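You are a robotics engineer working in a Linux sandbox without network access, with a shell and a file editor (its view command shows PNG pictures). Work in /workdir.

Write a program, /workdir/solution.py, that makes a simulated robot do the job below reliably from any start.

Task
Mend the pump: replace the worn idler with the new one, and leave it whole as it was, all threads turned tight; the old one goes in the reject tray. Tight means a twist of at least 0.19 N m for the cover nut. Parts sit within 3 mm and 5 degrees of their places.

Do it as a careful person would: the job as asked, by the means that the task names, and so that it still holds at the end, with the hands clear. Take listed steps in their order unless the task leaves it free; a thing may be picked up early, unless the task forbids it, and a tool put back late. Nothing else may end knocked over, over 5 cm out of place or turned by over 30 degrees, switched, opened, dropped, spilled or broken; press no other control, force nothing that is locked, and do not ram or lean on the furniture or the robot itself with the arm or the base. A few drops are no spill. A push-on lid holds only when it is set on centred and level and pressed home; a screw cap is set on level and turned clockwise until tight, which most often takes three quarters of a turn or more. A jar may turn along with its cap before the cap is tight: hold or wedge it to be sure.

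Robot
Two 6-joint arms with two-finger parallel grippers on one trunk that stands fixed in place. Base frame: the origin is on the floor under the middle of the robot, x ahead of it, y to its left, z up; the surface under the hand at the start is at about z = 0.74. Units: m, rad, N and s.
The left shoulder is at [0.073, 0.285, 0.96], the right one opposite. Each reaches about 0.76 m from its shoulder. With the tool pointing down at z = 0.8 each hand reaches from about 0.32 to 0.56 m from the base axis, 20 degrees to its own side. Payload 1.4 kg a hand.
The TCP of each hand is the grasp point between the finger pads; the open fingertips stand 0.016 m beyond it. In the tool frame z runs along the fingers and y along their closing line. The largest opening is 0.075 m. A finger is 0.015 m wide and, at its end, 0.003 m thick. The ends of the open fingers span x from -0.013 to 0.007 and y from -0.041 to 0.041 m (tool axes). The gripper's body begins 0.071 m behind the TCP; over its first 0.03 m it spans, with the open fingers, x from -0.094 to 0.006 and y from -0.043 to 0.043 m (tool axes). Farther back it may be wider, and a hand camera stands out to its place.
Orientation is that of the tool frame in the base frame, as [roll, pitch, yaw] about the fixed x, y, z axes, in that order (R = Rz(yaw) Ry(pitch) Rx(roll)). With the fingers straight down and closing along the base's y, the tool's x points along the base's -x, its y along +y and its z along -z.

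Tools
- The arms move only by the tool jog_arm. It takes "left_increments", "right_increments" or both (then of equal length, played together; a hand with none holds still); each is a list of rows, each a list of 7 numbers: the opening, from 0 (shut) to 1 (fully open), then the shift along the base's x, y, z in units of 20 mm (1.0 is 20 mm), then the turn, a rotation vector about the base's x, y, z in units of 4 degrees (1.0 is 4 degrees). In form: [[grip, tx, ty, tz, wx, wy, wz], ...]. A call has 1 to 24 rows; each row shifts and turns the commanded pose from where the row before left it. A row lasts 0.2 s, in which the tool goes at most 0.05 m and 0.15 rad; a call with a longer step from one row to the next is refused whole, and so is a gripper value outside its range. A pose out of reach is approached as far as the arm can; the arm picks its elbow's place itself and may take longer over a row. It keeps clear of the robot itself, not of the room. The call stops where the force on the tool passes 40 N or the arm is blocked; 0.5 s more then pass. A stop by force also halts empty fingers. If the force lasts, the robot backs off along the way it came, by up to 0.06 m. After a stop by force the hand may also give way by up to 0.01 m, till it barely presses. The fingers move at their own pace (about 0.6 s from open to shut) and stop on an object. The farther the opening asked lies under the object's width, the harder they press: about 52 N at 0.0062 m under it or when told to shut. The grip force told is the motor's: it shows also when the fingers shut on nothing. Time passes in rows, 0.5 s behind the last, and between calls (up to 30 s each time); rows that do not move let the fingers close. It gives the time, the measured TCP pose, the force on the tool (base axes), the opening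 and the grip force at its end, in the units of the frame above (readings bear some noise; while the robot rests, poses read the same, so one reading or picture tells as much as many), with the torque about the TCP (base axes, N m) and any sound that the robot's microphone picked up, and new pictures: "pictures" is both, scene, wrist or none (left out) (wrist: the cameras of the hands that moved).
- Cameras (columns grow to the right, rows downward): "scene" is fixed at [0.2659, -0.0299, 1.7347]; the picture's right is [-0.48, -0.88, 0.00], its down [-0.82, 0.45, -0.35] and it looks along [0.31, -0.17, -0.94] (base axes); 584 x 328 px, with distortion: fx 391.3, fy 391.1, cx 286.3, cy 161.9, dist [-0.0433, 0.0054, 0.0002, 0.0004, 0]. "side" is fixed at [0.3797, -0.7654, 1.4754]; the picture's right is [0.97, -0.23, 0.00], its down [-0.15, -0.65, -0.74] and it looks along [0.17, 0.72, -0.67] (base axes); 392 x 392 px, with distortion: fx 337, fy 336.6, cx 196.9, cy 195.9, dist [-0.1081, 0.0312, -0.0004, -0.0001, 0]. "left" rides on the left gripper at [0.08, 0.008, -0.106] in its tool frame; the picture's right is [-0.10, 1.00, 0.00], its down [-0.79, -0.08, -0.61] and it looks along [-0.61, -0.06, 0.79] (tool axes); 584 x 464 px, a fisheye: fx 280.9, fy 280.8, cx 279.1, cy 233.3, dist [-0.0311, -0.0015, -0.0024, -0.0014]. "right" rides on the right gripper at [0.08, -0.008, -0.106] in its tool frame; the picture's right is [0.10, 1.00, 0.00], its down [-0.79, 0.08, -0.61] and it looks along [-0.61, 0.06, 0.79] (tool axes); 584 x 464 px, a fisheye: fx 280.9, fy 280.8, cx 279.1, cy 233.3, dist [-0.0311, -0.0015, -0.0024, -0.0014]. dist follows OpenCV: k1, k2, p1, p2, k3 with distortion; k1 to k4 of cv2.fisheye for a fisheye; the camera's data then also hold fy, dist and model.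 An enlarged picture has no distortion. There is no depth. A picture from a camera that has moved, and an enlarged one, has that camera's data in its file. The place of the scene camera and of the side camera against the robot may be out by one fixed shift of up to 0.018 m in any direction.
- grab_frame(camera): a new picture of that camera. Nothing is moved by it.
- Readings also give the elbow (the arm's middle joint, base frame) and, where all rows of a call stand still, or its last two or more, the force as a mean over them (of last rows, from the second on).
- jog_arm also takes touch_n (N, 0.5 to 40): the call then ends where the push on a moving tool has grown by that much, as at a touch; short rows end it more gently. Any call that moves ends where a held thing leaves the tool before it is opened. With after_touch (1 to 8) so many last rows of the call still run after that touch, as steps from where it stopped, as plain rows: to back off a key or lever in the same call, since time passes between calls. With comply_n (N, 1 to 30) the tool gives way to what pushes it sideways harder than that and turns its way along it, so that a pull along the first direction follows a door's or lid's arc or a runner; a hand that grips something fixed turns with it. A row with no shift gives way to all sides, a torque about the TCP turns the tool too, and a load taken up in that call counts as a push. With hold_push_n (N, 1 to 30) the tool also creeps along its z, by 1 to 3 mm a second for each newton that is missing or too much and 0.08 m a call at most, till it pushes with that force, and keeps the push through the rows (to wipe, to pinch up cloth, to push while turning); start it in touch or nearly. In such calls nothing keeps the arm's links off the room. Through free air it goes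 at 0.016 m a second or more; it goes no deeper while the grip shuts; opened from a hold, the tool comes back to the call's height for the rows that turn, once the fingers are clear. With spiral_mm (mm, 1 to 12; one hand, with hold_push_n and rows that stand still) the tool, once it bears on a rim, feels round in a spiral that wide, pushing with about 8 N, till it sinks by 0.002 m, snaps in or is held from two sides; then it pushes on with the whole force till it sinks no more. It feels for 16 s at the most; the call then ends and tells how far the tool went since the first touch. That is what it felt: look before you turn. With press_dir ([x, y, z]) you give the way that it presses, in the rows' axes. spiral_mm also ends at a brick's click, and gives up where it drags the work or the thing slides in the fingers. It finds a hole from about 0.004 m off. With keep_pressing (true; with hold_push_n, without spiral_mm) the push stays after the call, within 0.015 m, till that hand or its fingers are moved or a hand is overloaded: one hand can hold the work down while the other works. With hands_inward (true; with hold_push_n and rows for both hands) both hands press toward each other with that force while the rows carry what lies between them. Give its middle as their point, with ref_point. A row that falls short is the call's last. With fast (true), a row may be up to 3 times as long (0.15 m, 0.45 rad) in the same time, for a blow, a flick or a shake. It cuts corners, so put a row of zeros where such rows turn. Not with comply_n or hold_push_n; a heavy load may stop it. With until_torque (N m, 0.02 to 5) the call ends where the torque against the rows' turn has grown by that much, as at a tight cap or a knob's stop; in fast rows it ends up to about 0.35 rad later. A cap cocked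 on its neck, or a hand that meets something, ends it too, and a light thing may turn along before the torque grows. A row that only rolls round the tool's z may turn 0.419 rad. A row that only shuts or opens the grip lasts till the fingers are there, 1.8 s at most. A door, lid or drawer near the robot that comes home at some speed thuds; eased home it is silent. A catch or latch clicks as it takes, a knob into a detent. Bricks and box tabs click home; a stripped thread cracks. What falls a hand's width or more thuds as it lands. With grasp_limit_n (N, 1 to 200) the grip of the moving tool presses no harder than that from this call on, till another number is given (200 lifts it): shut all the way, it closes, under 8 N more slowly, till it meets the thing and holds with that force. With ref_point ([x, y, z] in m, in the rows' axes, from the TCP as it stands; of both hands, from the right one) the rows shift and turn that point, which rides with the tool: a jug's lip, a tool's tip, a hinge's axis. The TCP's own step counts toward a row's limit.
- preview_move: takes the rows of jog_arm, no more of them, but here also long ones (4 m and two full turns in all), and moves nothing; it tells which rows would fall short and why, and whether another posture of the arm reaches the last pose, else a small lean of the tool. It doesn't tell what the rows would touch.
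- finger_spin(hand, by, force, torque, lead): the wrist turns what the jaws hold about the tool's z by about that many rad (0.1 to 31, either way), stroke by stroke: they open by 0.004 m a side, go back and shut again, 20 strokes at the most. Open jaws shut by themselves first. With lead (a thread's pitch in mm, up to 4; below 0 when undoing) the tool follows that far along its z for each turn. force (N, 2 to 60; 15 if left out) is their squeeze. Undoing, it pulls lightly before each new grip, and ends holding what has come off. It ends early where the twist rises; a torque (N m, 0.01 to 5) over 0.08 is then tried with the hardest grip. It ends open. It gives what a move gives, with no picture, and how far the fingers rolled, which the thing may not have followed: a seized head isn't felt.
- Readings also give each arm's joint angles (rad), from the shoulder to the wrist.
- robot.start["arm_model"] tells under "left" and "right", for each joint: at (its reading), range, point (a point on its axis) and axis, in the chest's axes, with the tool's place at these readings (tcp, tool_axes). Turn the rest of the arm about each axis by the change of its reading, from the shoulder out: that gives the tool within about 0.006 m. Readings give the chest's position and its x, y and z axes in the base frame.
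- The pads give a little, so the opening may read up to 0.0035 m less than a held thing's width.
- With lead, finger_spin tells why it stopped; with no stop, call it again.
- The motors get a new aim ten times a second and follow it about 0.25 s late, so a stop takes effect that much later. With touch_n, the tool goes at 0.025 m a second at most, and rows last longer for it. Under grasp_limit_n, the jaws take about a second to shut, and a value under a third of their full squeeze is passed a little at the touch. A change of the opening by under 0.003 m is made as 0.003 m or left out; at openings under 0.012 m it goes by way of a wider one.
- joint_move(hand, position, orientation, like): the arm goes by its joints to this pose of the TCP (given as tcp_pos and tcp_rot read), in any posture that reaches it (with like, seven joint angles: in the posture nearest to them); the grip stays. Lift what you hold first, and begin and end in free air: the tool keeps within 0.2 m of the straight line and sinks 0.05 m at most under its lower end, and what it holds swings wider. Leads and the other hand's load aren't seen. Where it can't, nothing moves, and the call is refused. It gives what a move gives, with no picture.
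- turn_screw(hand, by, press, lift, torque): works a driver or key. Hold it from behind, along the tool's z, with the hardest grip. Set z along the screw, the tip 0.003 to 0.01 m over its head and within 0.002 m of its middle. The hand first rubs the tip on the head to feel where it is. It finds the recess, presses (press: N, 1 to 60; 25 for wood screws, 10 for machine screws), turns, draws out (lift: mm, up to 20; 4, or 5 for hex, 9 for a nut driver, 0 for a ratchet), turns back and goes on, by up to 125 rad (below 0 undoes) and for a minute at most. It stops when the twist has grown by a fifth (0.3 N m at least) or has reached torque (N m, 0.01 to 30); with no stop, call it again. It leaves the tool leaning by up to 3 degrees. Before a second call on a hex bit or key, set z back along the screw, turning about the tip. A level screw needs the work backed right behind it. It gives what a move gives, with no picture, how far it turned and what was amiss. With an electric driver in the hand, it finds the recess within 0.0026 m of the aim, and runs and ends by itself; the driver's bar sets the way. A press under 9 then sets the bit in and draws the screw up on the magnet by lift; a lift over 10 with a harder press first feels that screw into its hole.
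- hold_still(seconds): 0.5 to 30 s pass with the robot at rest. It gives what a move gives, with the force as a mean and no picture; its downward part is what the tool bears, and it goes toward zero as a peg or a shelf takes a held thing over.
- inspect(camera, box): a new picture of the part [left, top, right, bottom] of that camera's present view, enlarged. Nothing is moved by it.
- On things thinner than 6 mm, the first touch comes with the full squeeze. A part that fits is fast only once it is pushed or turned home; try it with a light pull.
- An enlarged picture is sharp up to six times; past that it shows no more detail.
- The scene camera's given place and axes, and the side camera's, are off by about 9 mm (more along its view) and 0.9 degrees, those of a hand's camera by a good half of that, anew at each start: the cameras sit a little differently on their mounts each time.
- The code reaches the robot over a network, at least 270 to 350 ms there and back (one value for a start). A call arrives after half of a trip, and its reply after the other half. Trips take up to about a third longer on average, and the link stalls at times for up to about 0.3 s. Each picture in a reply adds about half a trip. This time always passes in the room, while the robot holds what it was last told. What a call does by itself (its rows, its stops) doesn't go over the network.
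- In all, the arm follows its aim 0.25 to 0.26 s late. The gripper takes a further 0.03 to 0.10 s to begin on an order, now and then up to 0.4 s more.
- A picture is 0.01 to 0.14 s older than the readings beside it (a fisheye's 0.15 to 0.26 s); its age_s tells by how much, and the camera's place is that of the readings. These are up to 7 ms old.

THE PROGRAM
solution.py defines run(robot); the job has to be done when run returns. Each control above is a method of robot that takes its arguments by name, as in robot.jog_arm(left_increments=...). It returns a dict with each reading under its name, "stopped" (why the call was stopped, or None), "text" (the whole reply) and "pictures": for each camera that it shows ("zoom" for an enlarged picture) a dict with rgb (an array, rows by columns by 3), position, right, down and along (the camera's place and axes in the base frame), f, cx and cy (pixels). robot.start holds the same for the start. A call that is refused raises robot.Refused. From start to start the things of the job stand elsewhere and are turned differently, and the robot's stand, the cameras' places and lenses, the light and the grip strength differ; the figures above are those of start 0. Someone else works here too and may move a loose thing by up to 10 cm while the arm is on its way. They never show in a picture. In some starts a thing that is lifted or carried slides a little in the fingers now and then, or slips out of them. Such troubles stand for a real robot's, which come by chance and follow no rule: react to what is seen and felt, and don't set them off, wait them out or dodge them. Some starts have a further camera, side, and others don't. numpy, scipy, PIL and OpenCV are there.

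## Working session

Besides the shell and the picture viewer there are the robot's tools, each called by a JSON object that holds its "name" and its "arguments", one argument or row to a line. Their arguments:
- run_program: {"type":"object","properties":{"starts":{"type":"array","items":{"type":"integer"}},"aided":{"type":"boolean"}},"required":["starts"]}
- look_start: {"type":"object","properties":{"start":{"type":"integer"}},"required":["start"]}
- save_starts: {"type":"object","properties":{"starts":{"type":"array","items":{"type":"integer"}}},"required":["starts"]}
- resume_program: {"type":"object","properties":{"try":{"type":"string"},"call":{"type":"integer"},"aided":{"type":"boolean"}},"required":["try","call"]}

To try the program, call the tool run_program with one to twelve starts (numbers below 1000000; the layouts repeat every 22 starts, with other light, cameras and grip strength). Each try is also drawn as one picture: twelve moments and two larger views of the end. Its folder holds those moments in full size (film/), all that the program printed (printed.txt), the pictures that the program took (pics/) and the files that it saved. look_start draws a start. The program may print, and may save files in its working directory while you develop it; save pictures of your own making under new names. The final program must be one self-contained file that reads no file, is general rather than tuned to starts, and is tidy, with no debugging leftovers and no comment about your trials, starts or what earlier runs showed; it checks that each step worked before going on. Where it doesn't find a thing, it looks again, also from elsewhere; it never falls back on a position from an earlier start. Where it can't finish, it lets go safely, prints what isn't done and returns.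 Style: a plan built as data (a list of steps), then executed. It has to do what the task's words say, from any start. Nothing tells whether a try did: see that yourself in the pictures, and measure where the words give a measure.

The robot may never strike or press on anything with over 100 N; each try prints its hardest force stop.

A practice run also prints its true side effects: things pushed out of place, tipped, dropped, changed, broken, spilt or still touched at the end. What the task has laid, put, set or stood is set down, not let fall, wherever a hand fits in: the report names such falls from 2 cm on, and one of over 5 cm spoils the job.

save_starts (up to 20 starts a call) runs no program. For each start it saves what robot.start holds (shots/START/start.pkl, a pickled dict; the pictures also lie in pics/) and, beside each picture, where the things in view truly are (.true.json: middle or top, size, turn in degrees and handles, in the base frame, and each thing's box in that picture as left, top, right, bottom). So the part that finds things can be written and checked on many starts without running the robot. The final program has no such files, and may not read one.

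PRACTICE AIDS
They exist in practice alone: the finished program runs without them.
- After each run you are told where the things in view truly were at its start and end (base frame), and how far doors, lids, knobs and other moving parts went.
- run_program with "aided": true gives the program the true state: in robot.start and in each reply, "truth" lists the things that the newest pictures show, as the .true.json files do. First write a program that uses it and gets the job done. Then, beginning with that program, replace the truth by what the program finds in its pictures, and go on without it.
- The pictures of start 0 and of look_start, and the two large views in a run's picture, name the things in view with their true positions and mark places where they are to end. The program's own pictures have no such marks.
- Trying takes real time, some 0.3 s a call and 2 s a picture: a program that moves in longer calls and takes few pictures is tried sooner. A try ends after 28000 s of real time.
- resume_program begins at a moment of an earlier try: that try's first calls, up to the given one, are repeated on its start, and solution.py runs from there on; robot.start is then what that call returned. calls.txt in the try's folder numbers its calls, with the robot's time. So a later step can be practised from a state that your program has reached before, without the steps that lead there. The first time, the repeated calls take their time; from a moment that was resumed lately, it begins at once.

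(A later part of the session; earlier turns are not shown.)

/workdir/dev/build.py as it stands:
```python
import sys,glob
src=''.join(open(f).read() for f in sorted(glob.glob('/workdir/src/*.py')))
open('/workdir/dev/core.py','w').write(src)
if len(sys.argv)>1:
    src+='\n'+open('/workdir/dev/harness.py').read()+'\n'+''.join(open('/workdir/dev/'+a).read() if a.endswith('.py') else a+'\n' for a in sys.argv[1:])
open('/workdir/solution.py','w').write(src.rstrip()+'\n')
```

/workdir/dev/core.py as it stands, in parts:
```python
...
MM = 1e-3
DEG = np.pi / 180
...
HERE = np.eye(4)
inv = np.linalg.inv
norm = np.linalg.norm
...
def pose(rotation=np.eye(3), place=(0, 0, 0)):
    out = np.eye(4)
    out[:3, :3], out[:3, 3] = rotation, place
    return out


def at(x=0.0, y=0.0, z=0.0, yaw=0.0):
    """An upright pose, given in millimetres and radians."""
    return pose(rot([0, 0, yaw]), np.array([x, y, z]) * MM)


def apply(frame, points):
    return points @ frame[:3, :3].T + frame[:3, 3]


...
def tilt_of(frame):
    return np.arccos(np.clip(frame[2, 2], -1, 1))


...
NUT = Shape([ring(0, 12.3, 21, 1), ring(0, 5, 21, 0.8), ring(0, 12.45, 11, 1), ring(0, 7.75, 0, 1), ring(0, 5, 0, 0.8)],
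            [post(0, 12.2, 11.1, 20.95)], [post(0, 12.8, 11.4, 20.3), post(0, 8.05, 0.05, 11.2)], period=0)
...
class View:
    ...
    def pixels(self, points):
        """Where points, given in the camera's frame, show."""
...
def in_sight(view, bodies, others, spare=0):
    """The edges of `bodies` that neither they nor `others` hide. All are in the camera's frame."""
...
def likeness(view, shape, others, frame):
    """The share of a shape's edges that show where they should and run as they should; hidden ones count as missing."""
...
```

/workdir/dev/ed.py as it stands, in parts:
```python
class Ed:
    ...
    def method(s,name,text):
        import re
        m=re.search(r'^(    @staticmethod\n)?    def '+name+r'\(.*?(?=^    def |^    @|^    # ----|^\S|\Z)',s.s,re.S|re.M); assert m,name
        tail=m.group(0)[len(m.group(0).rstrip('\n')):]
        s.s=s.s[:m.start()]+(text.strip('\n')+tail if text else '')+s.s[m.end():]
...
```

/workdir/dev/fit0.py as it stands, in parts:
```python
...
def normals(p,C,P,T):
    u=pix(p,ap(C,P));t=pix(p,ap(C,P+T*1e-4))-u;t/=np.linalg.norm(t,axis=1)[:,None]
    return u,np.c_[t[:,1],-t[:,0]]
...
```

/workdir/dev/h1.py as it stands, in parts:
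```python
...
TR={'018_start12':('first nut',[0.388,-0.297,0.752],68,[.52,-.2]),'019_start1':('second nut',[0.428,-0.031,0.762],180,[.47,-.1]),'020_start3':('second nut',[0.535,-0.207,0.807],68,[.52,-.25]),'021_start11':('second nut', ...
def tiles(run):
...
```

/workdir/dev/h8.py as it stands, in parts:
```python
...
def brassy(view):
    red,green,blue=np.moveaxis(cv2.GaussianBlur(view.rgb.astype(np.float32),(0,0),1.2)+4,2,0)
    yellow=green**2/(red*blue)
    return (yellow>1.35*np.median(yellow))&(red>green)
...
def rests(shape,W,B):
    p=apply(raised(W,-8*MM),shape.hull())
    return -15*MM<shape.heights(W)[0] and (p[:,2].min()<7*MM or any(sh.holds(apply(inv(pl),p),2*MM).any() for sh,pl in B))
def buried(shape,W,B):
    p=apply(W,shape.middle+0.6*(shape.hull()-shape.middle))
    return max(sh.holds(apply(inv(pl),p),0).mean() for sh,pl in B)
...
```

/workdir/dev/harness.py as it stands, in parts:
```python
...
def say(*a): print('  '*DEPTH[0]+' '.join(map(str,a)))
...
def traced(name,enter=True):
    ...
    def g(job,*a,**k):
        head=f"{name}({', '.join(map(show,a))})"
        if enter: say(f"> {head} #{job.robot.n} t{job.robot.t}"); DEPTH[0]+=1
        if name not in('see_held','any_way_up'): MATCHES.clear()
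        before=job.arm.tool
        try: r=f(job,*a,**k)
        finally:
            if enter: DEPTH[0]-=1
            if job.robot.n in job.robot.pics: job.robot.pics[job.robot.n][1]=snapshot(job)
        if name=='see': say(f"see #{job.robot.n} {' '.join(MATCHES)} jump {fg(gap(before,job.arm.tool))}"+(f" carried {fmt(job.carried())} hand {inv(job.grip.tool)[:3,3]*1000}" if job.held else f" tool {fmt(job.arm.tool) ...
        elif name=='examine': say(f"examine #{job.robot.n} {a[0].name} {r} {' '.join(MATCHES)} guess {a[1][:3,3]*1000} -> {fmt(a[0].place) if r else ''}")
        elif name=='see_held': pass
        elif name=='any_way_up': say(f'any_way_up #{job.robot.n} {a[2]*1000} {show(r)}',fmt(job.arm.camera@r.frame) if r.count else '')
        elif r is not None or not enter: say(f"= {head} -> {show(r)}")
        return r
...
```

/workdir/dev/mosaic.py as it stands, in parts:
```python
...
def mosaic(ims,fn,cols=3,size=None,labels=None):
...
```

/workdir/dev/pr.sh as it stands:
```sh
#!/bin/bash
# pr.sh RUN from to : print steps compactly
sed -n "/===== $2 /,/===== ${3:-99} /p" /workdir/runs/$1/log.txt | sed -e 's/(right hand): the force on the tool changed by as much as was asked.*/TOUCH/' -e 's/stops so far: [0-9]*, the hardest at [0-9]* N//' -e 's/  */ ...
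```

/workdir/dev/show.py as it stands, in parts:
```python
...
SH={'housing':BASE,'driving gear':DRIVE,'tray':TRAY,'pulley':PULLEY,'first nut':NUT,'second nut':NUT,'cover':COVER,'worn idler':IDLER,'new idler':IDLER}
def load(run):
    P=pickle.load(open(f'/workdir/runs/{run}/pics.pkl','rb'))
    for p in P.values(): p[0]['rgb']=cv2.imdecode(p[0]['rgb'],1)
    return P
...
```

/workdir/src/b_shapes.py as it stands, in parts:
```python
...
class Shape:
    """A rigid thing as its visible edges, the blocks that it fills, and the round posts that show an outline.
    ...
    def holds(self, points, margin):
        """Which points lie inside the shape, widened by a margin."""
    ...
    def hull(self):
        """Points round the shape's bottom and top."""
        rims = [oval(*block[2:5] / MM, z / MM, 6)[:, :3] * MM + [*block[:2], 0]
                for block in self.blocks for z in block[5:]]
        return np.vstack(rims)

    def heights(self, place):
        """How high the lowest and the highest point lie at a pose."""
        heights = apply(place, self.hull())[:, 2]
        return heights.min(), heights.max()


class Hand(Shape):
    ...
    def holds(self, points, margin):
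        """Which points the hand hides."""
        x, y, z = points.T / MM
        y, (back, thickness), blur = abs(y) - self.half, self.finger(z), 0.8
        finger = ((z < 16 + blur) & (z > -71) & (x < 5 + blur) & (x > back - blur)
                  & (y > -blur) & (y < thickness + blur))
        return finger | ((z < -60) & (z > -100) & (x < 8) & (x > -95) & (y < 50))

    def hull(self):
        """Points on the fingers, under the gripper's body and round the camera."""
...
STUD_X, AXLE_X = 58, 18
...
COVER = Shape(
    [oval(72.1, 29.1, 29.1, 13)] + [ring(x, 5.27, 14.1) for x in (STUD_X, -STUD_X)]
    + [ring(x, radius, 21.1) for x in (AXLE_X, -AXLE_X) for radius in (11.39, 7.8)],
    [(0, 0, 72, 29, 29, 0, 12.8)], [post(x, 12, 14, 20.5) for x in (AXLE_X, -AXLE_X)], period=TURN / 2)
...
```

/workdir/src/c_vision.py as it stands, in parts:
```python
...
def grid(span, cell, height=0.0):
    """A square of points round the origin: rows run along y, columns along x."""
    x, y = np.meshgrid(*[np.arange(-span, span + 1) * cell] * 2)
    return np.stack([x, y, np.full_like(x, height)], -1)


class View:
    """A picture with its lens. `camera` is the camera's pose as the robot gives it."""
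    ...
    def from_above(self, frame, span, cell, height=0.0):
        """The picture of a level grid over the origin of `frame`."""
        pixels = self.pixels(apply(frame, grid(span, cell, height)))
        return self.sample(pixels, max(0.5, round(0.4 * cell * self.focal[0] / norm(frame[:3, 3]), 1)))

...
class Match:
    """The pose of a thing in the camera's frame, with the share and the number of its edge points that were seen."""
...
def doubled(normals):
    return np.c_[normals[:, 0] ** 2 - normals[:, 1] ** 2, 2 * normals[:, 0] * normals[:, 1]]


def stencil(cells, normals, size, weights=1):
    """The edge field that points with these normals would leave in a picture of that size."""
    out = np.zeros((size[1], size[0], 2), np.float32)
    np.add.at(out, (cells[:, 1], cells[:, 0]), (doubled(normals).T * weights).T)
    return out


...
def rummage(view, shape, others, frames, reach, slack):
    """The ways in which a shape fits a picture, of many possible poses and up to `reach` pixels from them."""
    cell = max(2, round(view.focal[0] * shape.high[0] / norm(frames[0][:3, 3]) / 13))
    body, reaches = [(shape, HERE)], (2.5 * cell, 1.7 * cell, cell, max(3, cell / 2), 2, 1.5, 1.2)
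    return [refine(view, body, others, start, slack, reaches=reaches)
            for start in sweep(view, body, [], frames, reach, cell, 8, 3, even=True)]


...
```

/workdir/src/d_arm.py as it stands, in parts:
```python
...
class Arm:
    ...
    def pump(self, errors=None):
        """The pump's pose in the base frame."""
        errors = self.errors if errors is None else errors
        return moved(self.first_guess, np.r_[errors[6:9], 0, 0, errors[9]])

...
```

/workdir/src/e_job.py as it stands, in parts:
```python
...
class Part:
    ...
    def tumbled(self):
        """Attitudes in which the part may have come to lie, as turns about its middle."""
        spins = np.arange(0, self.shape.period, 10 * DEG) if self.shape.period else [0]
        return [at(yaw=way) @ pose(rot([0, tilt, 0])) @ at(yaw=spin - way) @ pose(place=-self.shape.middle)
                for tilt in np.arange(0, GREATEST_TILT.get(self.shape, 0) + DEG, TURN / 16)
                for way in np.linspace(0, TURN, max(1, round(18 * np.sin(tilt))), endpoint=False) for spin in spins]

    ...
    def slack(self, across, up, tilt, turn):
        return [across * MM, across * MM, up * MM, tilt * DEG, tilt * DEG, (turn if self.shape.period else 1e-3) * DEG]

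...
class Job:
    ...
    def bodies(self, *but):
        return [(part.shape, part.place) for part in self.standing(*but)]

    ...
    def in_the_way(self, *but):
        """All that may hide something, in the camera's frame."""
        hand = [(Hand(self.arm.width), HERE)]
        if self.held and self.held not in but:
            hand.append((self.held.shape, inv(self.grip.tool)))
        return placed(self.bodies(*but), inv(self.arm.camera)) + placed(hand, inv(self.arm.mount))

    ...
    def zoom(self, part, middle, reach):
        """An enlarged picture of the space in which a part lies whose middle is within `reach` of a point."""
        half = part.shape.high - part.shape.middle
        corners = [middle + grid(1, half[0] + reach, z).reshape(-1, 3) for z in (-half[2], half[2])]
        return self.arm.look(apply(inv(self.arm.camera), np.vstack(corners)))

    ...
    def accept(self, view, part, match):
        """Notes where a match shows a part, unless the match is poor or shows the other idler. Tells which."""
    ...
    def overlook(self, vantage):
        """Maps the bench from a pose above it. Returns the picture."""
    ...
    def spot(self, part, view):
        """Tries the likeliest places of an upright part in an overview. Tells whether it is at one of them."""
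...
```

```bash
cd /workdir/dev && cat /tmp/bash_jobs.1000/024503a39b27/stdout; cat > h9.py <<'E'
from h8 import *
for run in TR:
    cand=pickle.load(open(f'cand2_{run}.pkl','rb')); false=[]
    for i,v,s,C,B,others,tr,tilt in tiles(run):
        T=[]; mask=brassy(v)
        for F,sup,cnt,even,rank,cr,d in cand[i]:
            if sup<.5 or cnt<30: continue
            W=C@F; c=apply(W,NUT.middle)
            if not rests(NUT,W,B) or buried(NUT,W,B)>.1: continue
            lk=likeness(v,NUT,others,F)
            if norm(c-tr)<.014 and abs(tilt_of(W)/DEG-tilt)<10: T.append((round(sup,2),cnt,round(lk,2),even,rank))
            else: false.append((round(sup,2),cnt,round(lk,2),i,(c*1e3).round().tolist(),round(tilt_of(W)/DEG),'NEAR'*int(norm(c-tr)<.02)))
        pix=v.pixels(apply(inv(C),tr)); vis=len(in_sight(v,[(NUT,inv(C)@pose(place=tr)@at(z=-10))],others)[0])
        if ((pix>20)&(pix<v.size-20)).all() and vis>60 and cand[i] or T: 
            good=[t for t in T if t[0]>max(T)[0]-.06]
            print(run,i,'vis',vis,'scale %.1f'%(v.focal[0]*MM/norm(tr-C[:3,3])),*(max(T)[:3] if T else ['MISS']),'ranks',[[t[4] for t in good if t[3]==e] for e in (0,1)])
    seen=set()
    for f in sorted(false,key=lambda f:-f[0]*f[1]**.3):
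        k=f[3],f[6],tuple(np.round(np.array(f[4][:2])/25))
        if k not in seen and len(seen)<9: seen.add(k); print('   false',*f)
E
time python3 h9.py
```

```text
020_start3 63 378.02051758766174
021_start11 65 373.77383184432983
018_start12 55 411.05247473716736
019_start1 60 378.80176281929016
018_start12 131 vis 116 scale 2.3 0.9 175 0.71 ranks [[0, 0], [0]]
018_start12 132 vis 116 scale 1.8 0.85 165 0.54 ranks [[0, 8, 0], [0, 0]]
018_start12 133 vis 28 scale 2.1 0.89 71 0.28 ranks [[9, 7, 9], [1, 1, 5]]
018_start12 154 vis 175 scale 2.0 0.91 199 0.63 ranks [[9, 0, 6, 0, 2], []]
018_start12 155 vis 175 scale 1.3 0.84 184 0.24 ranks [[0, 4], []]
018_start12 157 vis 145 scale 2.1 0.86 152 0.47 ranks [[3, 1], [4, 1]]
018_start12 168 vis 182 scale 2.3 0.79 157 0.63 ranks [[0], [1]]
018_start12 170 vis 78 scale 1.6 0.67 60 0.2 ranks [[4], [3, 4, 5, 6]]
018_start12 171 vis 104 scale 2.8 0.82 65 0.41 ranks [[2], [0]]
018_start12 179 vis 53 scale 1.3 0.83 48 0.14 ranks [[3], [1]]
018_start12 186 vis 145 scale 1.7 0.83 157 0.59 ranks [[0, 2, 9, 0, 1, 4, 0, 2, 3, 4], [0, 3, 6, 0, 1, 9, 1, 2, 3, 4]]
018_start12 187 vis 145 scale 1.4 0.85 161 0.59 ranks [[0, 1, 0, 1, 4, 0, 1], [0, 2, 6, 0, 1, 2, 0, 1]]
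018_start12 188 vis 145 scale 2.0 0.84 159 0.6 ranks [[0, 5, 8, 0, 2, 4], [0, 9, 0, 2, 7]]
018_start12 190 vis 59 scale 2.6 0.89 59 0.35 ranks [[8], [3]]
018_start12 192 vis 79 scale 1.4 0.89 116 0.5 ranks [[0, 1, 3], [0, 3, 5, 1, 2]]
   false 0.81 201 0.23 162 [-300.0, 180.0, 12.0] 56 
   false 0.81 190 0.26 133 [10.0, -53.0, 42.0] 113 
   false 0.85 160 0.24 169 [351.0, -418.0, 9.0] 147 
   false 0.83 157 0.22 179 [-15.0, -36.0, 50.0] 70 
   false 0.81 149 0.23 169 [363.0, -416.0, 1.0] 147 
   false 0.75 190 0.32 169 [283.0, -405.0, 10.0] 33 
   false 0.76 174 0.42 188 [-4.0, -54.0, 45.0] 113 
   false 0.81 138 0.3 146 [1.0, -53.0, 42.0] 113 
   false 0.75 175 0.3 162 [-284.0, 180.0, 13.0] 58 
019_start1 300 vis 175 scale 2.0 0.9 179 0.77 ranks [[0, 1, 2, 3, 4, 5, 6, 8, 0, 1, 2, 3], [0, 1, 2, 3, 4, 5, 7, 0, 1, 2, 3]]
019_start1 301 vis 121 scale 1.3 0.92 132 0.46 ranks [[6], [7]]
019_start1 304 vis 175 scale 2.4 0.89 179 0.79 ranks [[0, 1, 2, 3, 4, 5, 6, 8], [0, 1, 2, 3, 4, 5, 7, 9]]
019_start1 305 vis 175 scale 1.3 0.93 182 0.56 ranks [[0, 1, 7], [0, 1, 7]]
019_start1 306 vis 175 scale 2.7 0.9 175 0.83 ranks [[0, 1, 2, 3, 4, 5, 6, 7, 0, 1, 2, 3, 4, 0, 0, 2, 4], [0, 1, 2, 3, 4, 6, 8, 0, 1, 2, 4, 7, 0, 0, 2, 4]]
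019_start1 308 vis 109 scale 1.6 0.88 106 0.4 ranks [[1], [1, 8]]
019_start1 312 vis 130 scale 2.5 0.89 123 0.6 ranks [[0, 1, 2, 3, 4, 5, 6, 7, 8, 0, 1, 2, 3, 4, 5, 7, 9], [0, 1, 2, 3, 4, 5, 6, 9, 0, 1, 2, 3, 4, 5, 7, 9]]
019_start1 321 vis 124 scale 2.5 MISS ranks [[], []]
019_start1 323 vis 124 scale 2.9 0.92 136 0.62 ranks [[0, 1, 4, 5, 0, 1, 6], [0, 1, 4, 5, 0, 1, 2, 5]]
019_start1 325 vis 124 scale 1.9 MISS ranks [[], []]
019_start1 329 vis 124 scale 1.4 MISS ranks [[], []]
019_start1 341 vis 116 scale 1.5 0.99 165 0.95 ranks [[0, 4, 6, 9, 2, 5, 7, 8], [2, 4, 3, 6, 8]]
019_start1 342 vis 116 scale 2.1 1.0 166 1.0 ranks [[3, 5, 6, 0, 4, 6], [3, 4, 8, 0, 4, 5]]
019_start1 343 vis 116 scale 1.6 0.99 164 0.95 ranks [[3, 5, 6, 8], [4, 7, 8, 9]]
019_start1 345 vis 69 scale 2.5 1.0 98 0.62 ranks [[1, 0], [4, 1, 7]]
019_start1 357 vis 171 scale 1.2 0.92 188 0.78 ranks [[5, 0, 1, 2, 4, 5, 6, 7], [3, 8, 0, 1, 2, 3, 6, 7, 8]]
019_start1 366 vis 110 scale 1.9 0.93 118 0.51 ranks [[0, 3, 1, 7, 8], [0, 4, 1, 7]]
019_start1 367 vis 94 scale 1.4 MISS ranks [[], []]
019_start1 370 vis 109 scale 2.3 0.95 122 0.56 ranks [[0, 1, 5, 0, 2, 5, 9], [0, 5, 9, 0, 2, 6]]
019_start1 371 vis 109 scale 1.3 MISS ranks [[], []]
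019_start1 372 vis 109 scale 2.7 0.97 121 0.57 ranks [[0, 1, 5, 6, 0, 4, 8, 1, 3, 5], [0, 4, 7, 0, 3, 7, 4, 5, 6]]
   false 1.0 116 0.19 371 [-14.0, -48.0, 18.0] 117 
   false 0.88 138 0.28 325 [-8.0, -60.0, -0.0] 67 
   false 0.84 142 0.23 341 [-12.0, -37.0, 43.0] 72 
   false 0.81 151 0.26 343 [-12.0, -37.0, 45.0] 72 
   false 0.78 155 0.19 301 [-59.0, -52.0, 23.0] 60 NEAR
   false 0.83 123 0.27 324 [93.0, -361.0, 18.0] 33 
   false 0.82 123 0.27 368 [-70.0, -56.0, 16.0] 115 NEAR
   false 0.71 162 0.3 366 [-6.0, -57.0, 35.0] 117 
   false 0.83 93 0.16 300 [-7.0, -45.0, 50.0] 119 
020_start3 594 vis 182 scale 2.8 0.74 150 0.51 ranks [[1], [4]]
020_start3 597 vis 182 scale 2.6 0.67 137 0.5 ranks [[1], []]
020_start3 598 vis 182 scale 3.2 0.8 163 0.59 ranks [[1], [7]]
020_start3 613 vis 169 scale 2.7 0.82 149 0.69 ranks [[0], [0]]
020_start3 615 vis 169 scale 3.8 MISS ranks [[], []]
020_start3 616 vis 169 scale 1.8 0.81 147 0.6 ranks [[0, 1, 6, 9], [1]]
020_start3 617 vis 153 scale 2.3 0.87 142 0.67 ranks [[0, 3, 4], [0, 8, 1, 2]]
020_start3 621 vis 169 scale 1.6 0.83 150 0.5 ranks [[0, 1], [1, 2]]
020_start3 633 vis 116 scale 2.4 0.78 159 0.59 ranks [[4], [0]]
020_start3 635 vis 116 scale 3.7 0.82 157 0.6 ranks [[3], [0]]
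020_start3 638 vis 82 scale 3.3 0.88 126 0.47 ranks [[5, 8], [0, 8, 2]]
020_start3 652 vis 145 scale 2.0 0.79 89 0.35 ranks [[5, 0], [0, 0]]
   false 1.0 106 0.18 657 [-29.0, 50.0, 16.0] 48 
   false 0.97 86 0.16 652 [-85.0, 54.0, 6.0] 138 
   false 0.94 88 0.17 676 [-345.0, -344.0, 20.0] 78 
   false 0.74 194 0.34 642 [111.0, -405.0, 9.0] 146 
   false 0.94 87 0.12 594 [-54.0, 56.0, 10.0] 129 
   false 0.82 135 0.17 605 [-16.0, -49.0, 23.0] 115 
   false 0.74 181 0.32 622 [-84.0, -378.0, 13.0] 32 
   false 0.73 186 0.39 622 [-85.0, -389.0, 14.0] 146 
   false 0.72 191 0.4 642 [114.0, -404.0, 10.0] 146 
021_start11 531 vis 150 scale 1.7 0.93 113 0.43 ranks [[2], [1]]
021_start11 533 vis 150 scale 2.3 0.9 113 0.47 ranks [[1], [0]]
021_start11 537 vis 99 scale 1.8 0.93 78 0.33 ranks [[1], []]
021_start11 538 vis 134 scale 2.4 0.93 92 0.43 ranks [[0, 2, 0], [0, 0, 0]]
021_start11 540 vis 150 scale 2.7 0.91 110 0.48 ranks [[0, 8], [0]]
021_start11 575 vis 8 scale 0.9 0.63 40 0.14 ranks [[], [5]]
   false 0.94 266 0.49 543 [-333.0, -314.0, 26.0] 143 
   false 0.9 232 0.4 519 [-293.0, 186.0, 23.0] 36 
   false 0.88 224 0.45 516 [-293.0, 187.0, 23.0] 36 
   false 0.87 213 0.43 516 [-295.0, 188.0, 22.0] 36 
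   false 0.85 208 0.45 516 [-287.0, 190.0, 21.0] 36 
   false 0.82 202 0.39 516 [-258.0, 199.0, 18.0] 36 
   false 0.9 148 0.4 519 [-278.0, 186.0, 25.0] 36 
   false 0.87 144 0.31 519 [-279.0, 189.0, 23.0] 38 
   false 0.99 92 0.18 532 [12.0, 40.0, 62.0] 92 
real	0m28.080s
user	0m27.397s
sys	0m0.545s
```

```bash
cd /workdir/dev && cat > x1.py <<'E'
from ed import Ed
with Ed('c_vision.py') as e:
    e('''def stencil(cells, normals, size, weights=1):
    """The edge field that points with these normals would leave in a picture of that size."""
    out = np.zeros((size[1], size[0], 2), np.float32)
    np.add.at(out, (cells[:, 1], cells[:, 0]), (doubled(normals).T * weights).T)
    return out


def evened(normals):
    """Weights that add up to one and give the edges of each direction about the same say."""
    ways = (np.arctan2(normals[:, 1], normals[:, 0]) % np.pi * 6 / np.pi).astype(int) % 6
    weights = 1 / (np.bincount(ways)[ways] + len(ways) / 40)
    return weights / weights.sum()
''','''def stencil(cells, normals, size):
    """The edge field that points with these normals would leave in a picture of that size."""
    out, (x, y) = np.zeros((size[1], size[0], 2), np.float32), normals.T
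    np.add.at(out, (cells[:, 1], cells[:, 0]), np.c_[x * x - y * y, 2 * x * y])
    return out
''')
    e('''def doubled(normals):
    return np.c_[normals[:, 0] ** 2 - normals[:, 1] ** 2, 2 * normals[:, 0] * normals[:, 1]]


''','')
    e("places=1, each=1, even=False):","places=1, each=1):")
    e('''            weights = evened(normals) if even else len(points) ** -0.7
''','')
    e('''stencil(cells - low, normals, high - low, weights), cv2.TM_CCORR)
''','''stencil(cells - low, normals, high - low), cv2.TM_CCORR)
            scores[index] /= len(points) ** 0.7
''')
    e("            if index in middles:\n","            if index in middles and near[index].max() > 0:\n")
    e("cell, 8, 3, even=True)]","cell, 4, 6)]")
    e('''    """The share of a shape's edges that show where they should and run as they should; hidden ones count as missing."""
''','''    """The share of a shape's edges that show where they should and run as they should.

    Edges of each direction have about the same say, and hidden ones count as missing."""
''')
    e('''    return evened(normals) @ found
''','''    ways = (np.arctan2(normals[:, 1], normals[:, 0]) % np.pi * 6 / np.pi).astype(int) % 6
    return np.average(found, weights=1 / (np.bincount(ways)[ways] + len(ways) / 40))


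def glints(view, camera, height):
    """The places on a level where something brass shows that is no longer than two nuts."""
    span, cell = 200, 2 * MM
    red, green, blue = np.moveaxis(view.from_above(inv(camera), span, cell, height), 2, 0)
    yellow = green ** 2 / (red * blue)
    brass = ((yellow > 1.14 * np.median(yellow)) & (red > green)).astype(np.uint8)
    _, labels, boxes, _ = cv2.connectedComponentsWithStats(cv2.medianBlur(brass, 3))
    density = cv2.GaussianBlur(np.float32((labels > 0) & (boxes[labels, 2:4].max(-1) * cell < 85 * MM)), (0, 0), 3)
    return grid(span, cell, height)[(density > 0.15) & (density == cv2.dilate(density, np.ones((7, 7))))]
''')
with Ed('b_shapes.py') as e:
    e('''KEY = np.array(''','''PORTS = np.array([(0, side * y, 27) for side in (1, -1) for y in (34, 46)]) * MM
KEY = np.array(''')
    e('''NUT = Shape(''','''BUSHES = np.array([(x, 0, 18) for x in (AXLE_X, -AXLE_X)]) * MM
NUT = Shape(''')
with Ed('e_job.py') as e:
    e.method('any_way_up','''
    def may_lie(self, part, place):
        """Whether a loose part can be at a pose: not under the bench, high above it or inside another part."""
        shape = part.shape
        core = apply(place, shape.middle + 0.6 * (shape.hull() - shape.middle))
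        return -15 * MM < shape.heights(place)[0] < 85 * MM and all(
            other.holds(apply(inv(there), core), 0).mean() < 0.1 for other, there in self.bodies(part))

    def any_way_up(self, view, part, middle, reach, rises=(0,), least=0.42):
        """The best fit of a part that lies in any attitude near a point, or so much higher on the line of sight."""
        camera, others, attitudes = self.arm.camera, self.in_the_way(part), part.tumbled()
        sight, best = camera[:3, 3] - middle, Match(HERE)
        frames = [inv(camera) @ pose(place=middle + sight * rise / sight[2]) @ attitude
                  for rise in rises for attitude in attitudes]
        for match in rummage(view, part.shape, others, frames, reach * view.focal[0] / norm(sight),
                             part.slack(15, 15, 15, 15)):
            if match.support > 0.6 and self.may_lie(part, camera @ match.frame):
                rating = likeness(view, part.shape, others, match.frame)
                if rating > least:
                    best, least = match, rating
        return best
''')
    e.method('hunt','''
    def loose_brass(self, view):
        """The places at a lying nut's height where an overview shows brass that belongs to nothing known."""
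        eye, height, known = self.arm.camera[:3, 3], NUT.middle[2], [PORTS]
        known += [apply(place, BUSHES if shape is COVER else NUT.middle[None]) for shape, place in self.bodies()
                  if shape in (COVER, NUT)]
        known = eye + (np.vstack(known) - eye) * (height - eye[2]) / (np.vstack(known)[:, 2:] - eye[2])
        return [place for place in glints(view, self.arm.camera, height) if norm(known - place, axis=1).min() > 10 * MM]

    def hunt(self, part, view):
        """Searches an overview piece by piece for a fallen part, outward from where it was last."""
        last = np.r_[part.place[:2, 3], part.shape.middle[2]]
        places, reach = grid(2, 0.12).reshape(-1, 3) + last, 70 * MM
        if part.shape is NUT:
            places, reach = self.loose_brass(view), 14 * MM
        for place in sorted(filter(self.arm.can_see, places), key=lambda place: norm(place - last)):
            view = self.zoom(part, place, reach)
            rises = np.array([0, 28, 56, 84] if norm(place) < 0.17 else [0]) * MM
            if self.accept(view, part, self.any_way_up(view, part, place, reach, rises, 0.42 + norm(place - last) / 3)):
                return True
        return False
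''')
    e('''            if self.spot(part, self.overlook(vantage)) or self.hunt(part):
''','''            view = self.overlook(vantage)
            if (part.shape is not NUT and self.spot(part, view)) or self.hunt(part, view):
''')
with Ed('d_arm.py') as e:
    e("point[2] > 0.55 * norm(point)","point[2] > 0.62 * norm(point)")
E
python3 x1.py && cd .. && python3 dev/build.py && cd dev && cat > h10.py <<'E'
from h1 import *
ims=[];L=[]
for run in TR:
    P=load(run); name,tr,tilt,pump=TR[run]; tr=np.array([-(tr[1]-pump[1]),tr[0]-pump[0],tr[2]-.74])
    for i,(p,s) in P.items():
        if p.get('model')=='fisheye' and s:
            v=View(p); C=s['tool']@s['mount']; G=glints(v,C,NUT.middle[2]); eye=C[:3,3]; h=NUT.middle[2]
            B=[(SH[n],pl) for n,(pl,_) in s['parts'].items() if pl is not None]
            known=np.vstack([PORTS]+[apply(place, BUSHES if shape is COVER else NUT.middle[None]) for shape, place in B if shape in (COVER, NUT)])
            known=eye+(known-eye)*(h-eye[2])/(known[:,2:]-eye[2]); t=eye+(tr-eye)*(h-eye[2])/(tr[2]-eye[2])
            im=v.rgb.copy(); n=0
            for g in G:
                q=apply(inv(C),g); ok=norm(known-g,axis=1).min()>.01; see=norm(q)<.46 and q[2]>.62*norm(q); n+=ok and see
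                x,y=v.pixels(q); cv2.circle(im,(int(x),int(y)),9,((0,255,255) if ok else (0,0,255)) if see else (0,0,0),1)
            x,y=v.pixels(apply(inv(C),tr)); cv2.circle(im,(int(x),int(y)),22,(255,0,255),1)
            print(run,i,len(G),n,'nearest %.0f'%(norm(G-t,axis=1).min()*1e3)); ims.append(im); L.append(i)
mosaic(ims,'m1.png',5,380,L)
E
python3 h10.py
```

```text
018_start12 130 4 1 nearest 2
018_start12 151 13 2 nearest 3
018_start12 167 10 2 nearest 2
018_start12 185 7 1 nearest 3
019_start1 299 12 1 nearest 1
019_start1 320 17 1 nearest 6
019_start1 340 13 1 nearest 7
019_start1 355 7 0 nearest 9
019_start1 365 7 1 nearest 5
020_start3 593 9 1 nearest 4
020_start3 612 17 1 nearest 2
020_start3 632 127 3 nearest 1
020_start3 651 5 1 nearest 3
020_start3 667 6 0 nearest 7
021_start11 509 12 0 nearest 172
021_start11 530 12 1 nearest 2
021_start11 552 12 0 nearest 180
021_start11 571 8 0 nearest 7
021_start11 584 6 1 nearest 5
```

View /workdir/dev/m1.png

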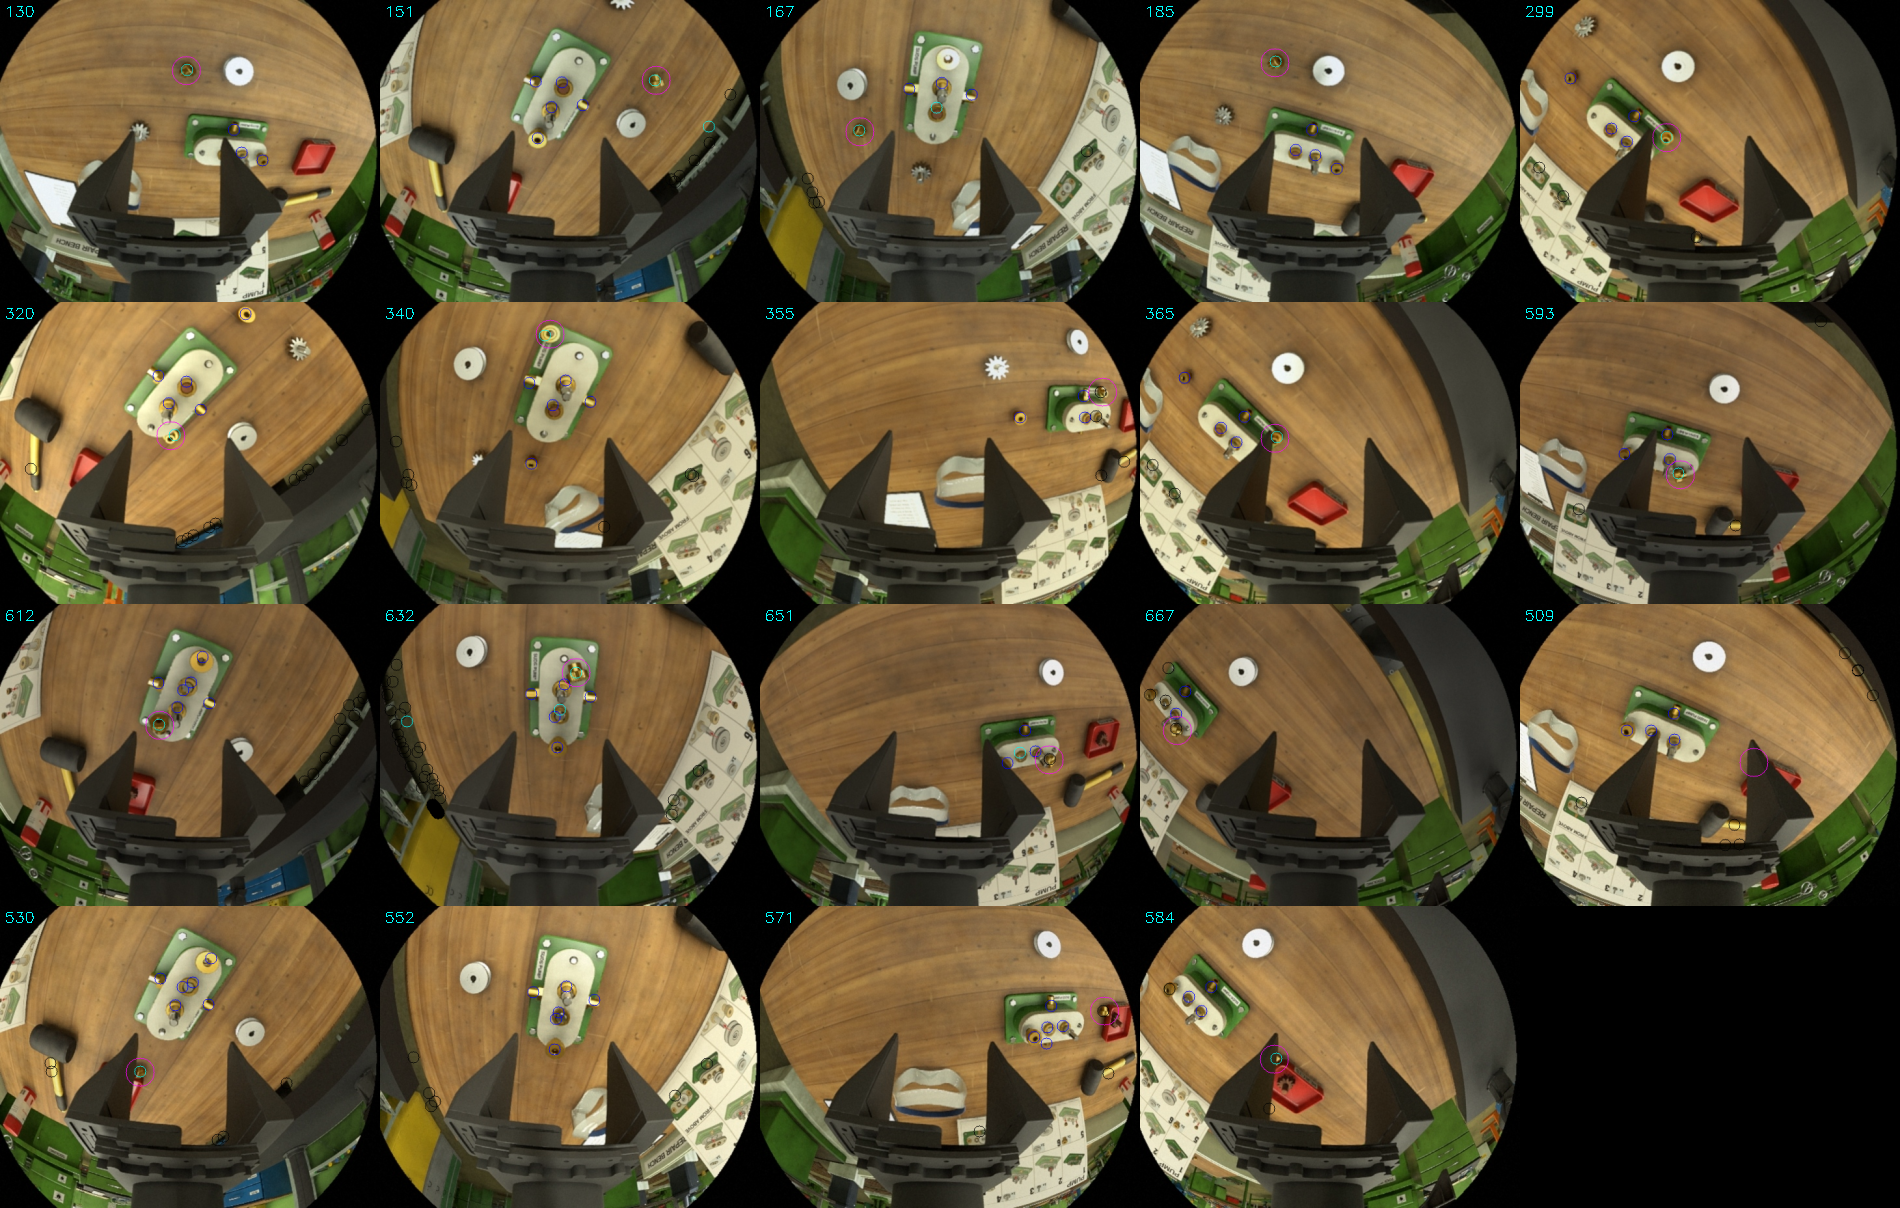

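```bash
cd /workdir && sed -i "s/any_way_up #{job.robot.n} {a\[2\]\*1000} {show(r)}'/any_way_up #{job.robot.n} {a[2]*1000} {show(r)} like {likeness(a[0],a[1].shape,job.in_the_way(a[1]),r.frame) if r.count else 0:.2f}'/" dev/harness.py && python3 dev/build.py STOP_AFTER=5 "RESUME='017_start12/state_126.pkl'" "LOST='first nut'"
```

```text
(no output)
```

{"name": "resume_program", "arguments": {
  "try": "runs/017_start12",
  "call": 126,
  "aided": true
}}

```text
start 12: the program ran to its end; ended at 305 s after 8 calls; force stops 0; side effects: none; picture: runs/022_start12/film.png
truly, at the start (base frame, m): idler middle [0.511, -0.377, 0.76], turned 40.0 degrees; pump cover middle [0.52, -0.2, 0.792], turned -90.0 degrees; pump pulley middle [0.52, -0.182, 0.83], turned -90.0 degrees; cover nut middle [0.52, -0.142, 0.806], turned -90.0 degrees; cover nut middle [0.52, -0.258, 0.806], turned -90.0 degrees; worn idler middle [0.521, -0.219, 0.784], turned 75.0 degrees; pump scrap top [0.545, 0.07, 0.744], turned -87.0 degrees; reject tray middle [0.545, 0.07, 0.754], turned -87.0 degrees; safety goggles middle [0.675, -0.46, 0.777], turned -102.0 degrees
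truly, at the end (base frame, m): driving gear middle [0.52, -0.182, 0.801], turned -90.0 degrees; idler middle [0.511, -0.377, 0.76], turned 40.0 degrees; pump cover middle [0.52, -0.2, 0.792], turned -90.0 degrees; pump pulley middle [0.376, -0.207, 0.748], turned -90.0 degrees; cover nut middle [0.52, -0.142, 0.806], turned -90.0 degrees; cover nut middle [0.404, -0.307, 0.75], turned -11.0 degrees; worn idler middle [0.521, -0.219, 0.784], turned 75.0 degrees; pump scrap top [0.545, 0.07, 0.744], turned -87.0 degrees; safety goggles middle [0.675, -0.46, 0.777], turned -102.0 degrees; reject tray middle [0.545, 0.07, 0.754], turned -87.0 degrees
ASTRAY first nut state 126
FOUND 131 [ 106.96 -115.91    1.51] r[ 0.    0.   -0.09] tilt0 base [ 394.74 -306.04  751.45]
TRUTH [('cover nut', [0.52, -0.142, 0.806], 0), ('cover nut', [0.404, -0.307, 0.75], 0)]
ValueError: too many values to unpack (expected 2)
```

```bash
cd /workdir && cat runs/022_start12/log.txt | cut -c1-220
```

```text
===== 4 unscrew ('first nut',) #126 t0 cpu0
ASTRAY first nut state 126
> find(first nut) #126 t0
  > overlook([ 109.53 -101.6   199.52] yaw-90.9 lean3.0) #126 t0
    see #129 0.91/790 jump [-0.5  -0.66  1.18] r[ 0.35  0.31 -0.17] tool [ 109.75 -102.85  205.24] yaw-90.9 lean2.6
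  = overlook([ 109.53 -101.6   199.52] yaw-90.9 lean3.0) -> .
  > hunt(first nut, .) #130 t294.2
    any_way_up #131 [ 106.  -114.    10.5] 0.97/128 like 0.94 [ 106.98 -116.12    1.52] r[-0.79 -0.07 -0.09] tilt1
  = hunt(first nut, .) -> True
FOUND 131 [ 106.96 -115.91    1.51] r[ 0.    0.   -0.09] tilt0 base [ 394.74 -306.04  751.45]
TRUTH [('cover nut', [0.52, -0.142, 0.806], 0), ('cover nut', [0.404, -0.307, 0.75], 0)]
> park(first nut) #131 t294.2
  = any_grip(first nut) -> grip w25 o45 [ 0.01 -4.02 23.43] yaw-89.9 lean10.0
  > take(first nut, grip w25 o45 [ 0.01 -4.02 23.43] yaw-89.9 lean10.0) #131 t294.2
Traceback (most recent call last):
  File "solution.py", line 1787, in run
    INDEX[0]=index; job.carry_out(*step); save_state(job,index+1)
                    ~~~~~~~~~~~~~^^^^^^^
  File "solution.py", line 1643, in carry_out
    return action(self, *(self.parts[name] for name in names))
  File "solution.py", line 1540, in unscrew
    self.park(nut)
    ~~~~~~~~~^^^^^
  File "solution.py", line 1733, in g
    try: r=f(job,*a,**k)
           ~^^^^^^^^^^^^
  File "solution.py", line 1520, in park
    self.take(part, self.any_grip(part))
    ~~~~~~~~~^^^^^^^^^^^^^^^^^^^^^^^^^^^
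  File "solution.py", line 1733, in g
    try: r=f(job,*a,**k)
           ~^^^^^^^^^^^^
  File "solution.py", line 1344, in take
    self.locate(part)
    ~~~~~~~~~~~^^^^^^
  File "solution.py", line 1132, in locate
    elif not self.examine(part, before):
             ~~~~~~~~~~~~^^^^^^^^^^^^^^
  File "solution.py", line 1733, in g
    try: r=f(job,*a,**k)
           ~^^^^^^^^^^^^
  File "solution.py", line 1064, in examine
    starts = frame, frame @ search(view, body, frame, reach, max(0.5 * MM, shape.high[0] / 80), yaws)[0]
                            ~~~~~~^^^^^^^^^^^^^^^^^^^^^^^^^^^^^^^^^^^^^^^^^^^^^^^^^^^^^^^^^^^^^^^^^^^
  File "solution.py", line 413, in search
    scores.append(sum(cv2.matchTemplate(field, stencil(cells[levels == level], turned[levels == level],
                  ~~~^^^^^^^^^^^^^^^^^^^^^^^^^^^^^^^^^^^^^^^^^^^^^^^^^^^^^^^^^^^^^^^^^^^^^^^^^^^^^^^^^^
  File "solution.py", line 413, in <genexpr>
    scores.append(sum(cv2.matchTemplate(field, stencil(cells[levels == level], turned[levels == level],
                                               ~~~~~~~^^^^^^^^^^^^^^^^^^^^^^^^^^^^^^^^^^^^^^^^^^^^^^^^^
  File "solution.py", line 392, in stencil
    out, (x, y) = np.zeros((size[1], size[0], 2), np.float32), normals.T
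         ^^^^^^
ValueError: too many values to unpack (expected 2)
```

```bash
cd /workdir && sed -i 's/np.float32), normals.T$/np.float32), normals.T[:2]/' src/c_vision.py && python3 dev/build.py STOP_AFTER=5 "RESUME='017_start12/state_126.pkl'" "LOST='first nut'"
```

```text
(no output)
```

{"name": "resume_program", "arguments": {
  "try": "runs/017_start12",
  "call": 126,
  "aided": true
}}

```text
start 12: the program ran to its end; ended at 333 s after 24 calls; force stops 0; side effects: none; picture: runs/023_start12/film.png
truly, at the start (base frame, m): idler middle [0.511, -0.377, 0.76], turned 40.0 degrees; pump cover middle [0.52, -0.2, 0.792], turned -90.0 degrees; pump pulley middle [0.52, -0.182, 0.83], turned -90.0 degrees; cover nut middle [0.52, -0.142, 0.806], turned -90.0 degrees; cover nut middle [0.52, -0.258, 0.806], turned -90.0 degrees; worn idler middle [0.521, -0.219, 0.784], turned 75.0 degrees; pump scrap top [0.545, 0.07, 0.744], turned -87.0 degrees; reject tray middle [0.545, 0.07, 0.754], turned -87.0 degrees; safety goggles middle [0.675, -0.46, 0.777], turned -102.0 degrees
truly, at the end (base frame, m): driving gear middle [0.52, -0.182, 0.801], turned -90.0 degrees; idler middle [0.511, -0.377, 0.76], turned 40.0 degrees; pump cover middle [0.52, -0.2, 0.792], turned -90.0 degrees; pump pulley middle [0.376, -0.207, 0.748], turned -90.0 degrees; cover nut middle [0.52, -0.142, 0.806], turned -90.0 degrees; cover nut middle [0.4, -0.086, 0.75], turned 21.0 degrees; worn idler middle [0.521, -0.219, 0.784], turned 75.0 degrees; pump scrap top [0.545, 0.07, 0.744], turned -87.0 degrees; reject tray middle [0.545, 0.07, 0.754], turned -87.0 degrees; rubber mallet middle [0.705, 0.13, 0.769], turned -86.0 degrees; safety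 goggles middle [0.675, -0.46, 0.777], turned -102.0 degrees
ASTRAY first nut state 126
FOUND 131 [ 107.08 -116.06    1.28] r[0.   0.   0.34] tilt0 base [ 394.72 -305.65  751.25]
TRUTH [('cover nut', [0.52, -0.142, 0.806], 0), ('cover nut', [0.404, -0.307, 0.75], 0)]
FINISHED #150 t332.3 cpu5
```

```bash
cd /workdir && W=210 dev/pr.sh 023_start12 4
```

```text
===== 4 unscrew ('first nut',) #126 t0 cpu0
ASTRAY first nut state 126
> find(first nut) #126 t0
  > overlook([ 109.53 -101.6 199.52] yaw-90.9 lean3.0) #126 t0
    see #129 0.90/782 jump [-0.03 -0.68 1.16] r[ 0.36 0.31 -0.15] tool [ 109.7 -102.66 205.42] yaw-91.0 lean2.6
  = overlook([ 109.53 -101.6 199.52] yaw-90.9 lean3.0) -> .
  > hunt(first nut, .) #130 t294.2
    any_way_up #131 [ 108. -116. 10.5] 0.95/124 like 0.91 [ 107.01 -116.23 1.28] r[-0.66 0.26 0.34] tilt1
  = hunt(first nut, .) -> True
FOUND 131 [ 107.08 -116.06 1.28] r[0. 0. 0.34] tilt0 base [ 394.72 -305.65 751.25]
TRUTH [('cover nut', [0.52, -0.142, 0.806], 0), ('cover nut', [0.404, -0.307, 0.75], 0)]
> park(first nut) #131 t294.2
  = any_grip(first nut) -> grip w25 o45 [-0.02 -4.02 23.43] yaw-90.3 lean10.0
  > take(first nut, grip w25 o45 [-0.02 -4.02 23.43] yaw-90.3 lean10.0) #131 t294.2
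    examine #134 first nut True 0.94/166 0.93/164 guess [ 107.08 -116.06 1.28] -> [ 107.12 -114.29 1.1 ] r[0. 0. 0.34] tilt0
    > steer(first nut, ., 0.0030) #134 t303.9
      examine #136 first nut True 0.92/164 0.93/165 guess [ 107.12 -114.29 1.1 ] -> [ 108.51 -114.76 0.24] r[0. 0. 0.34] tilt0
    > steer(first nut, ., 0.0012) #136 t307.0
      examine #138 first nut True 0.88/159 0.88/159 guess [ 108.51 -114.76 0.24] -> [ 108.95 -114.93 0.47] r[0. 0. 0.34] tilt0
      examine #140 first nut True 0.89/161 0.90/162 guess [ 108.95 -114.93 0.47] -> [ 108.73 -114.87 0.62] r[0. 0. 0.34] tilt0
    #142 {'grasp_limit_n': 60} t316.7 F[0.4, 0.7, 0.3] M[0.0, 0.0, 0.01] w0.0247 g60.1 
  > lift() #142 t316.7
    #143 {'touch_n': 25} t318.4 F[-0.2, 0.4, -1.4] M[0.02, -0.01, -0.04] w0.0247 g60.0 
  = choose_goal(.) -> [-115. -115. 0.] r[ 0. 0. 30.] tilt0
  > set_down([-115. -115. 0.] r[ 0. 0. 30.] tilt0) #143 t318.4
    #146 {'touch_n': 6} t327.7 F[-2.5, -1.4, 0.7] M[0.01, -0.02, -0.01] w0.0247 g59.4 stopped in row 11 TOUCH
    #147 {'touch_n': 6} t329.2 F[2.3, 2.1, 3.5] M[-0.01, -0.05, 0.0] w0.0247 g60.0 stopped in row 3 TOUCH
    examine #150 first nut True 0.91/162 0.91/162 guess [-114.14 -119.25 1.83] -> [-114.22 -118.62 3.02] r[ 0. 0. 30.84] tilt0
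FINISHED #150 t332.3 cpu5
```

```bash
cd /workdir && python3 dev/build.py STOP_AFTER=6 "RESUME='017_start1/state_295.pkl'" "LOST='second nut'"
```

```text
(no output)
```

{"name": "resume_program", "arguments": {
  "try": "runs/017_start1",
  "call": 295,
  "aided": true
}}

```text
start 1: the program ran to its end; ended at 633 s after 21 calls; force stops 0; side effects: none; picture: runs/024_start1/film.png
truly, at the start (base frame, m): idler middle [0.379, -0.291, 0.76], turned -85.0 degrees; pump cover middle [0.47, -0.1, 0.792], turned -90.0 degrees; pump pulley middle [0.47, -0.082, 0.83], turned -90.0 degrees; cover nut middle [0.47, -0.042, 0.806], turned -90.0 degrees; cover nut middle [0.47, -0.158, 0.806], turned -90.0 degrees; worn idler middle [0.471, -0.119, 0.784], turned 75.0 degrees; pump scrap top [0.495, 0.17, 0.744], turned -87.0 degrees; reject tray middle [0.495, 0.17, 0.754], turned -87.0 degrees; safety goggles middle [0.625, -0.36, 0.777], turned -102.0 degrees
truly, at the end (base frame, m): driving gear middle [0.47, -0.082, 0.802], turned -90.0 degrees; idler middle [0.379, -0.291, 0.76], turned -85.0 degrees; pump cover middle [0.47, -0.1, 0.792], turned -90.0 degrees; pump pulley middle [0.325, -0.107, 0.748], turned -89.0 degrees; cover nut middle [0.407, -0.079, 0.752], turned -32.0 degrees; cover nut middle [0.475, -0.253, 0.75], turned -21.0 degrees; worn idler middle [0.471, -0.119, 0.784], turned 75.0 degrees; pump scrap top [0.495, 0.17, 0.744], turned -87.0 degrees; reject tray middle [0.495, 0.17, 0.754], turned -87.0 degrees; safety goggles middle [0.625, -0.36, 0.777], turned -102.0 degrees; rubber mallet middle [0.655, 0.23, 0.769], turned -86.0 degrees
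ASTRAY second nut state 295
FOUND 300 [-69.51 -42.05  33.5 ] yaw-37.5 lean0.6 base [429.06 -33.98 763.64]
TRUTH [('cover nut', [0.428, -0.031, 0.762], 180), ('cover nut', [0.475, -0.253, 0.75], 0)]
Setback: the second nut left the fingers.
ASTRAY second nut state 311
FOUND 316 [-30.07 -59.44   8.69] r[ 91.63 -29.84 142.55] tilt68 base [407.26 -81.9  752.71]
TRUTH [('cover nut', [0.407, -0.079, 0.752], 68), ('cover nut', [0.475, -0.253, 0.75], 0)]
Setback: there is no way to grip the second nut.
Setback: there is no way to grip the second nut.
Setback: there is no way to grip the second nut.
Setback: there is no way to grip the second nut.
Setback: there is no way to grip the second nut.
Setback: there is no way to grip the second nut.
Setback: there is no way to grip the second nut.
Setback: there is no way to grip the second nut.
Setback: there is no way to grip the second nut.
raise Hopeless("the step keeps failing")
<run_path>.Hopeless: the step keeps failing
```

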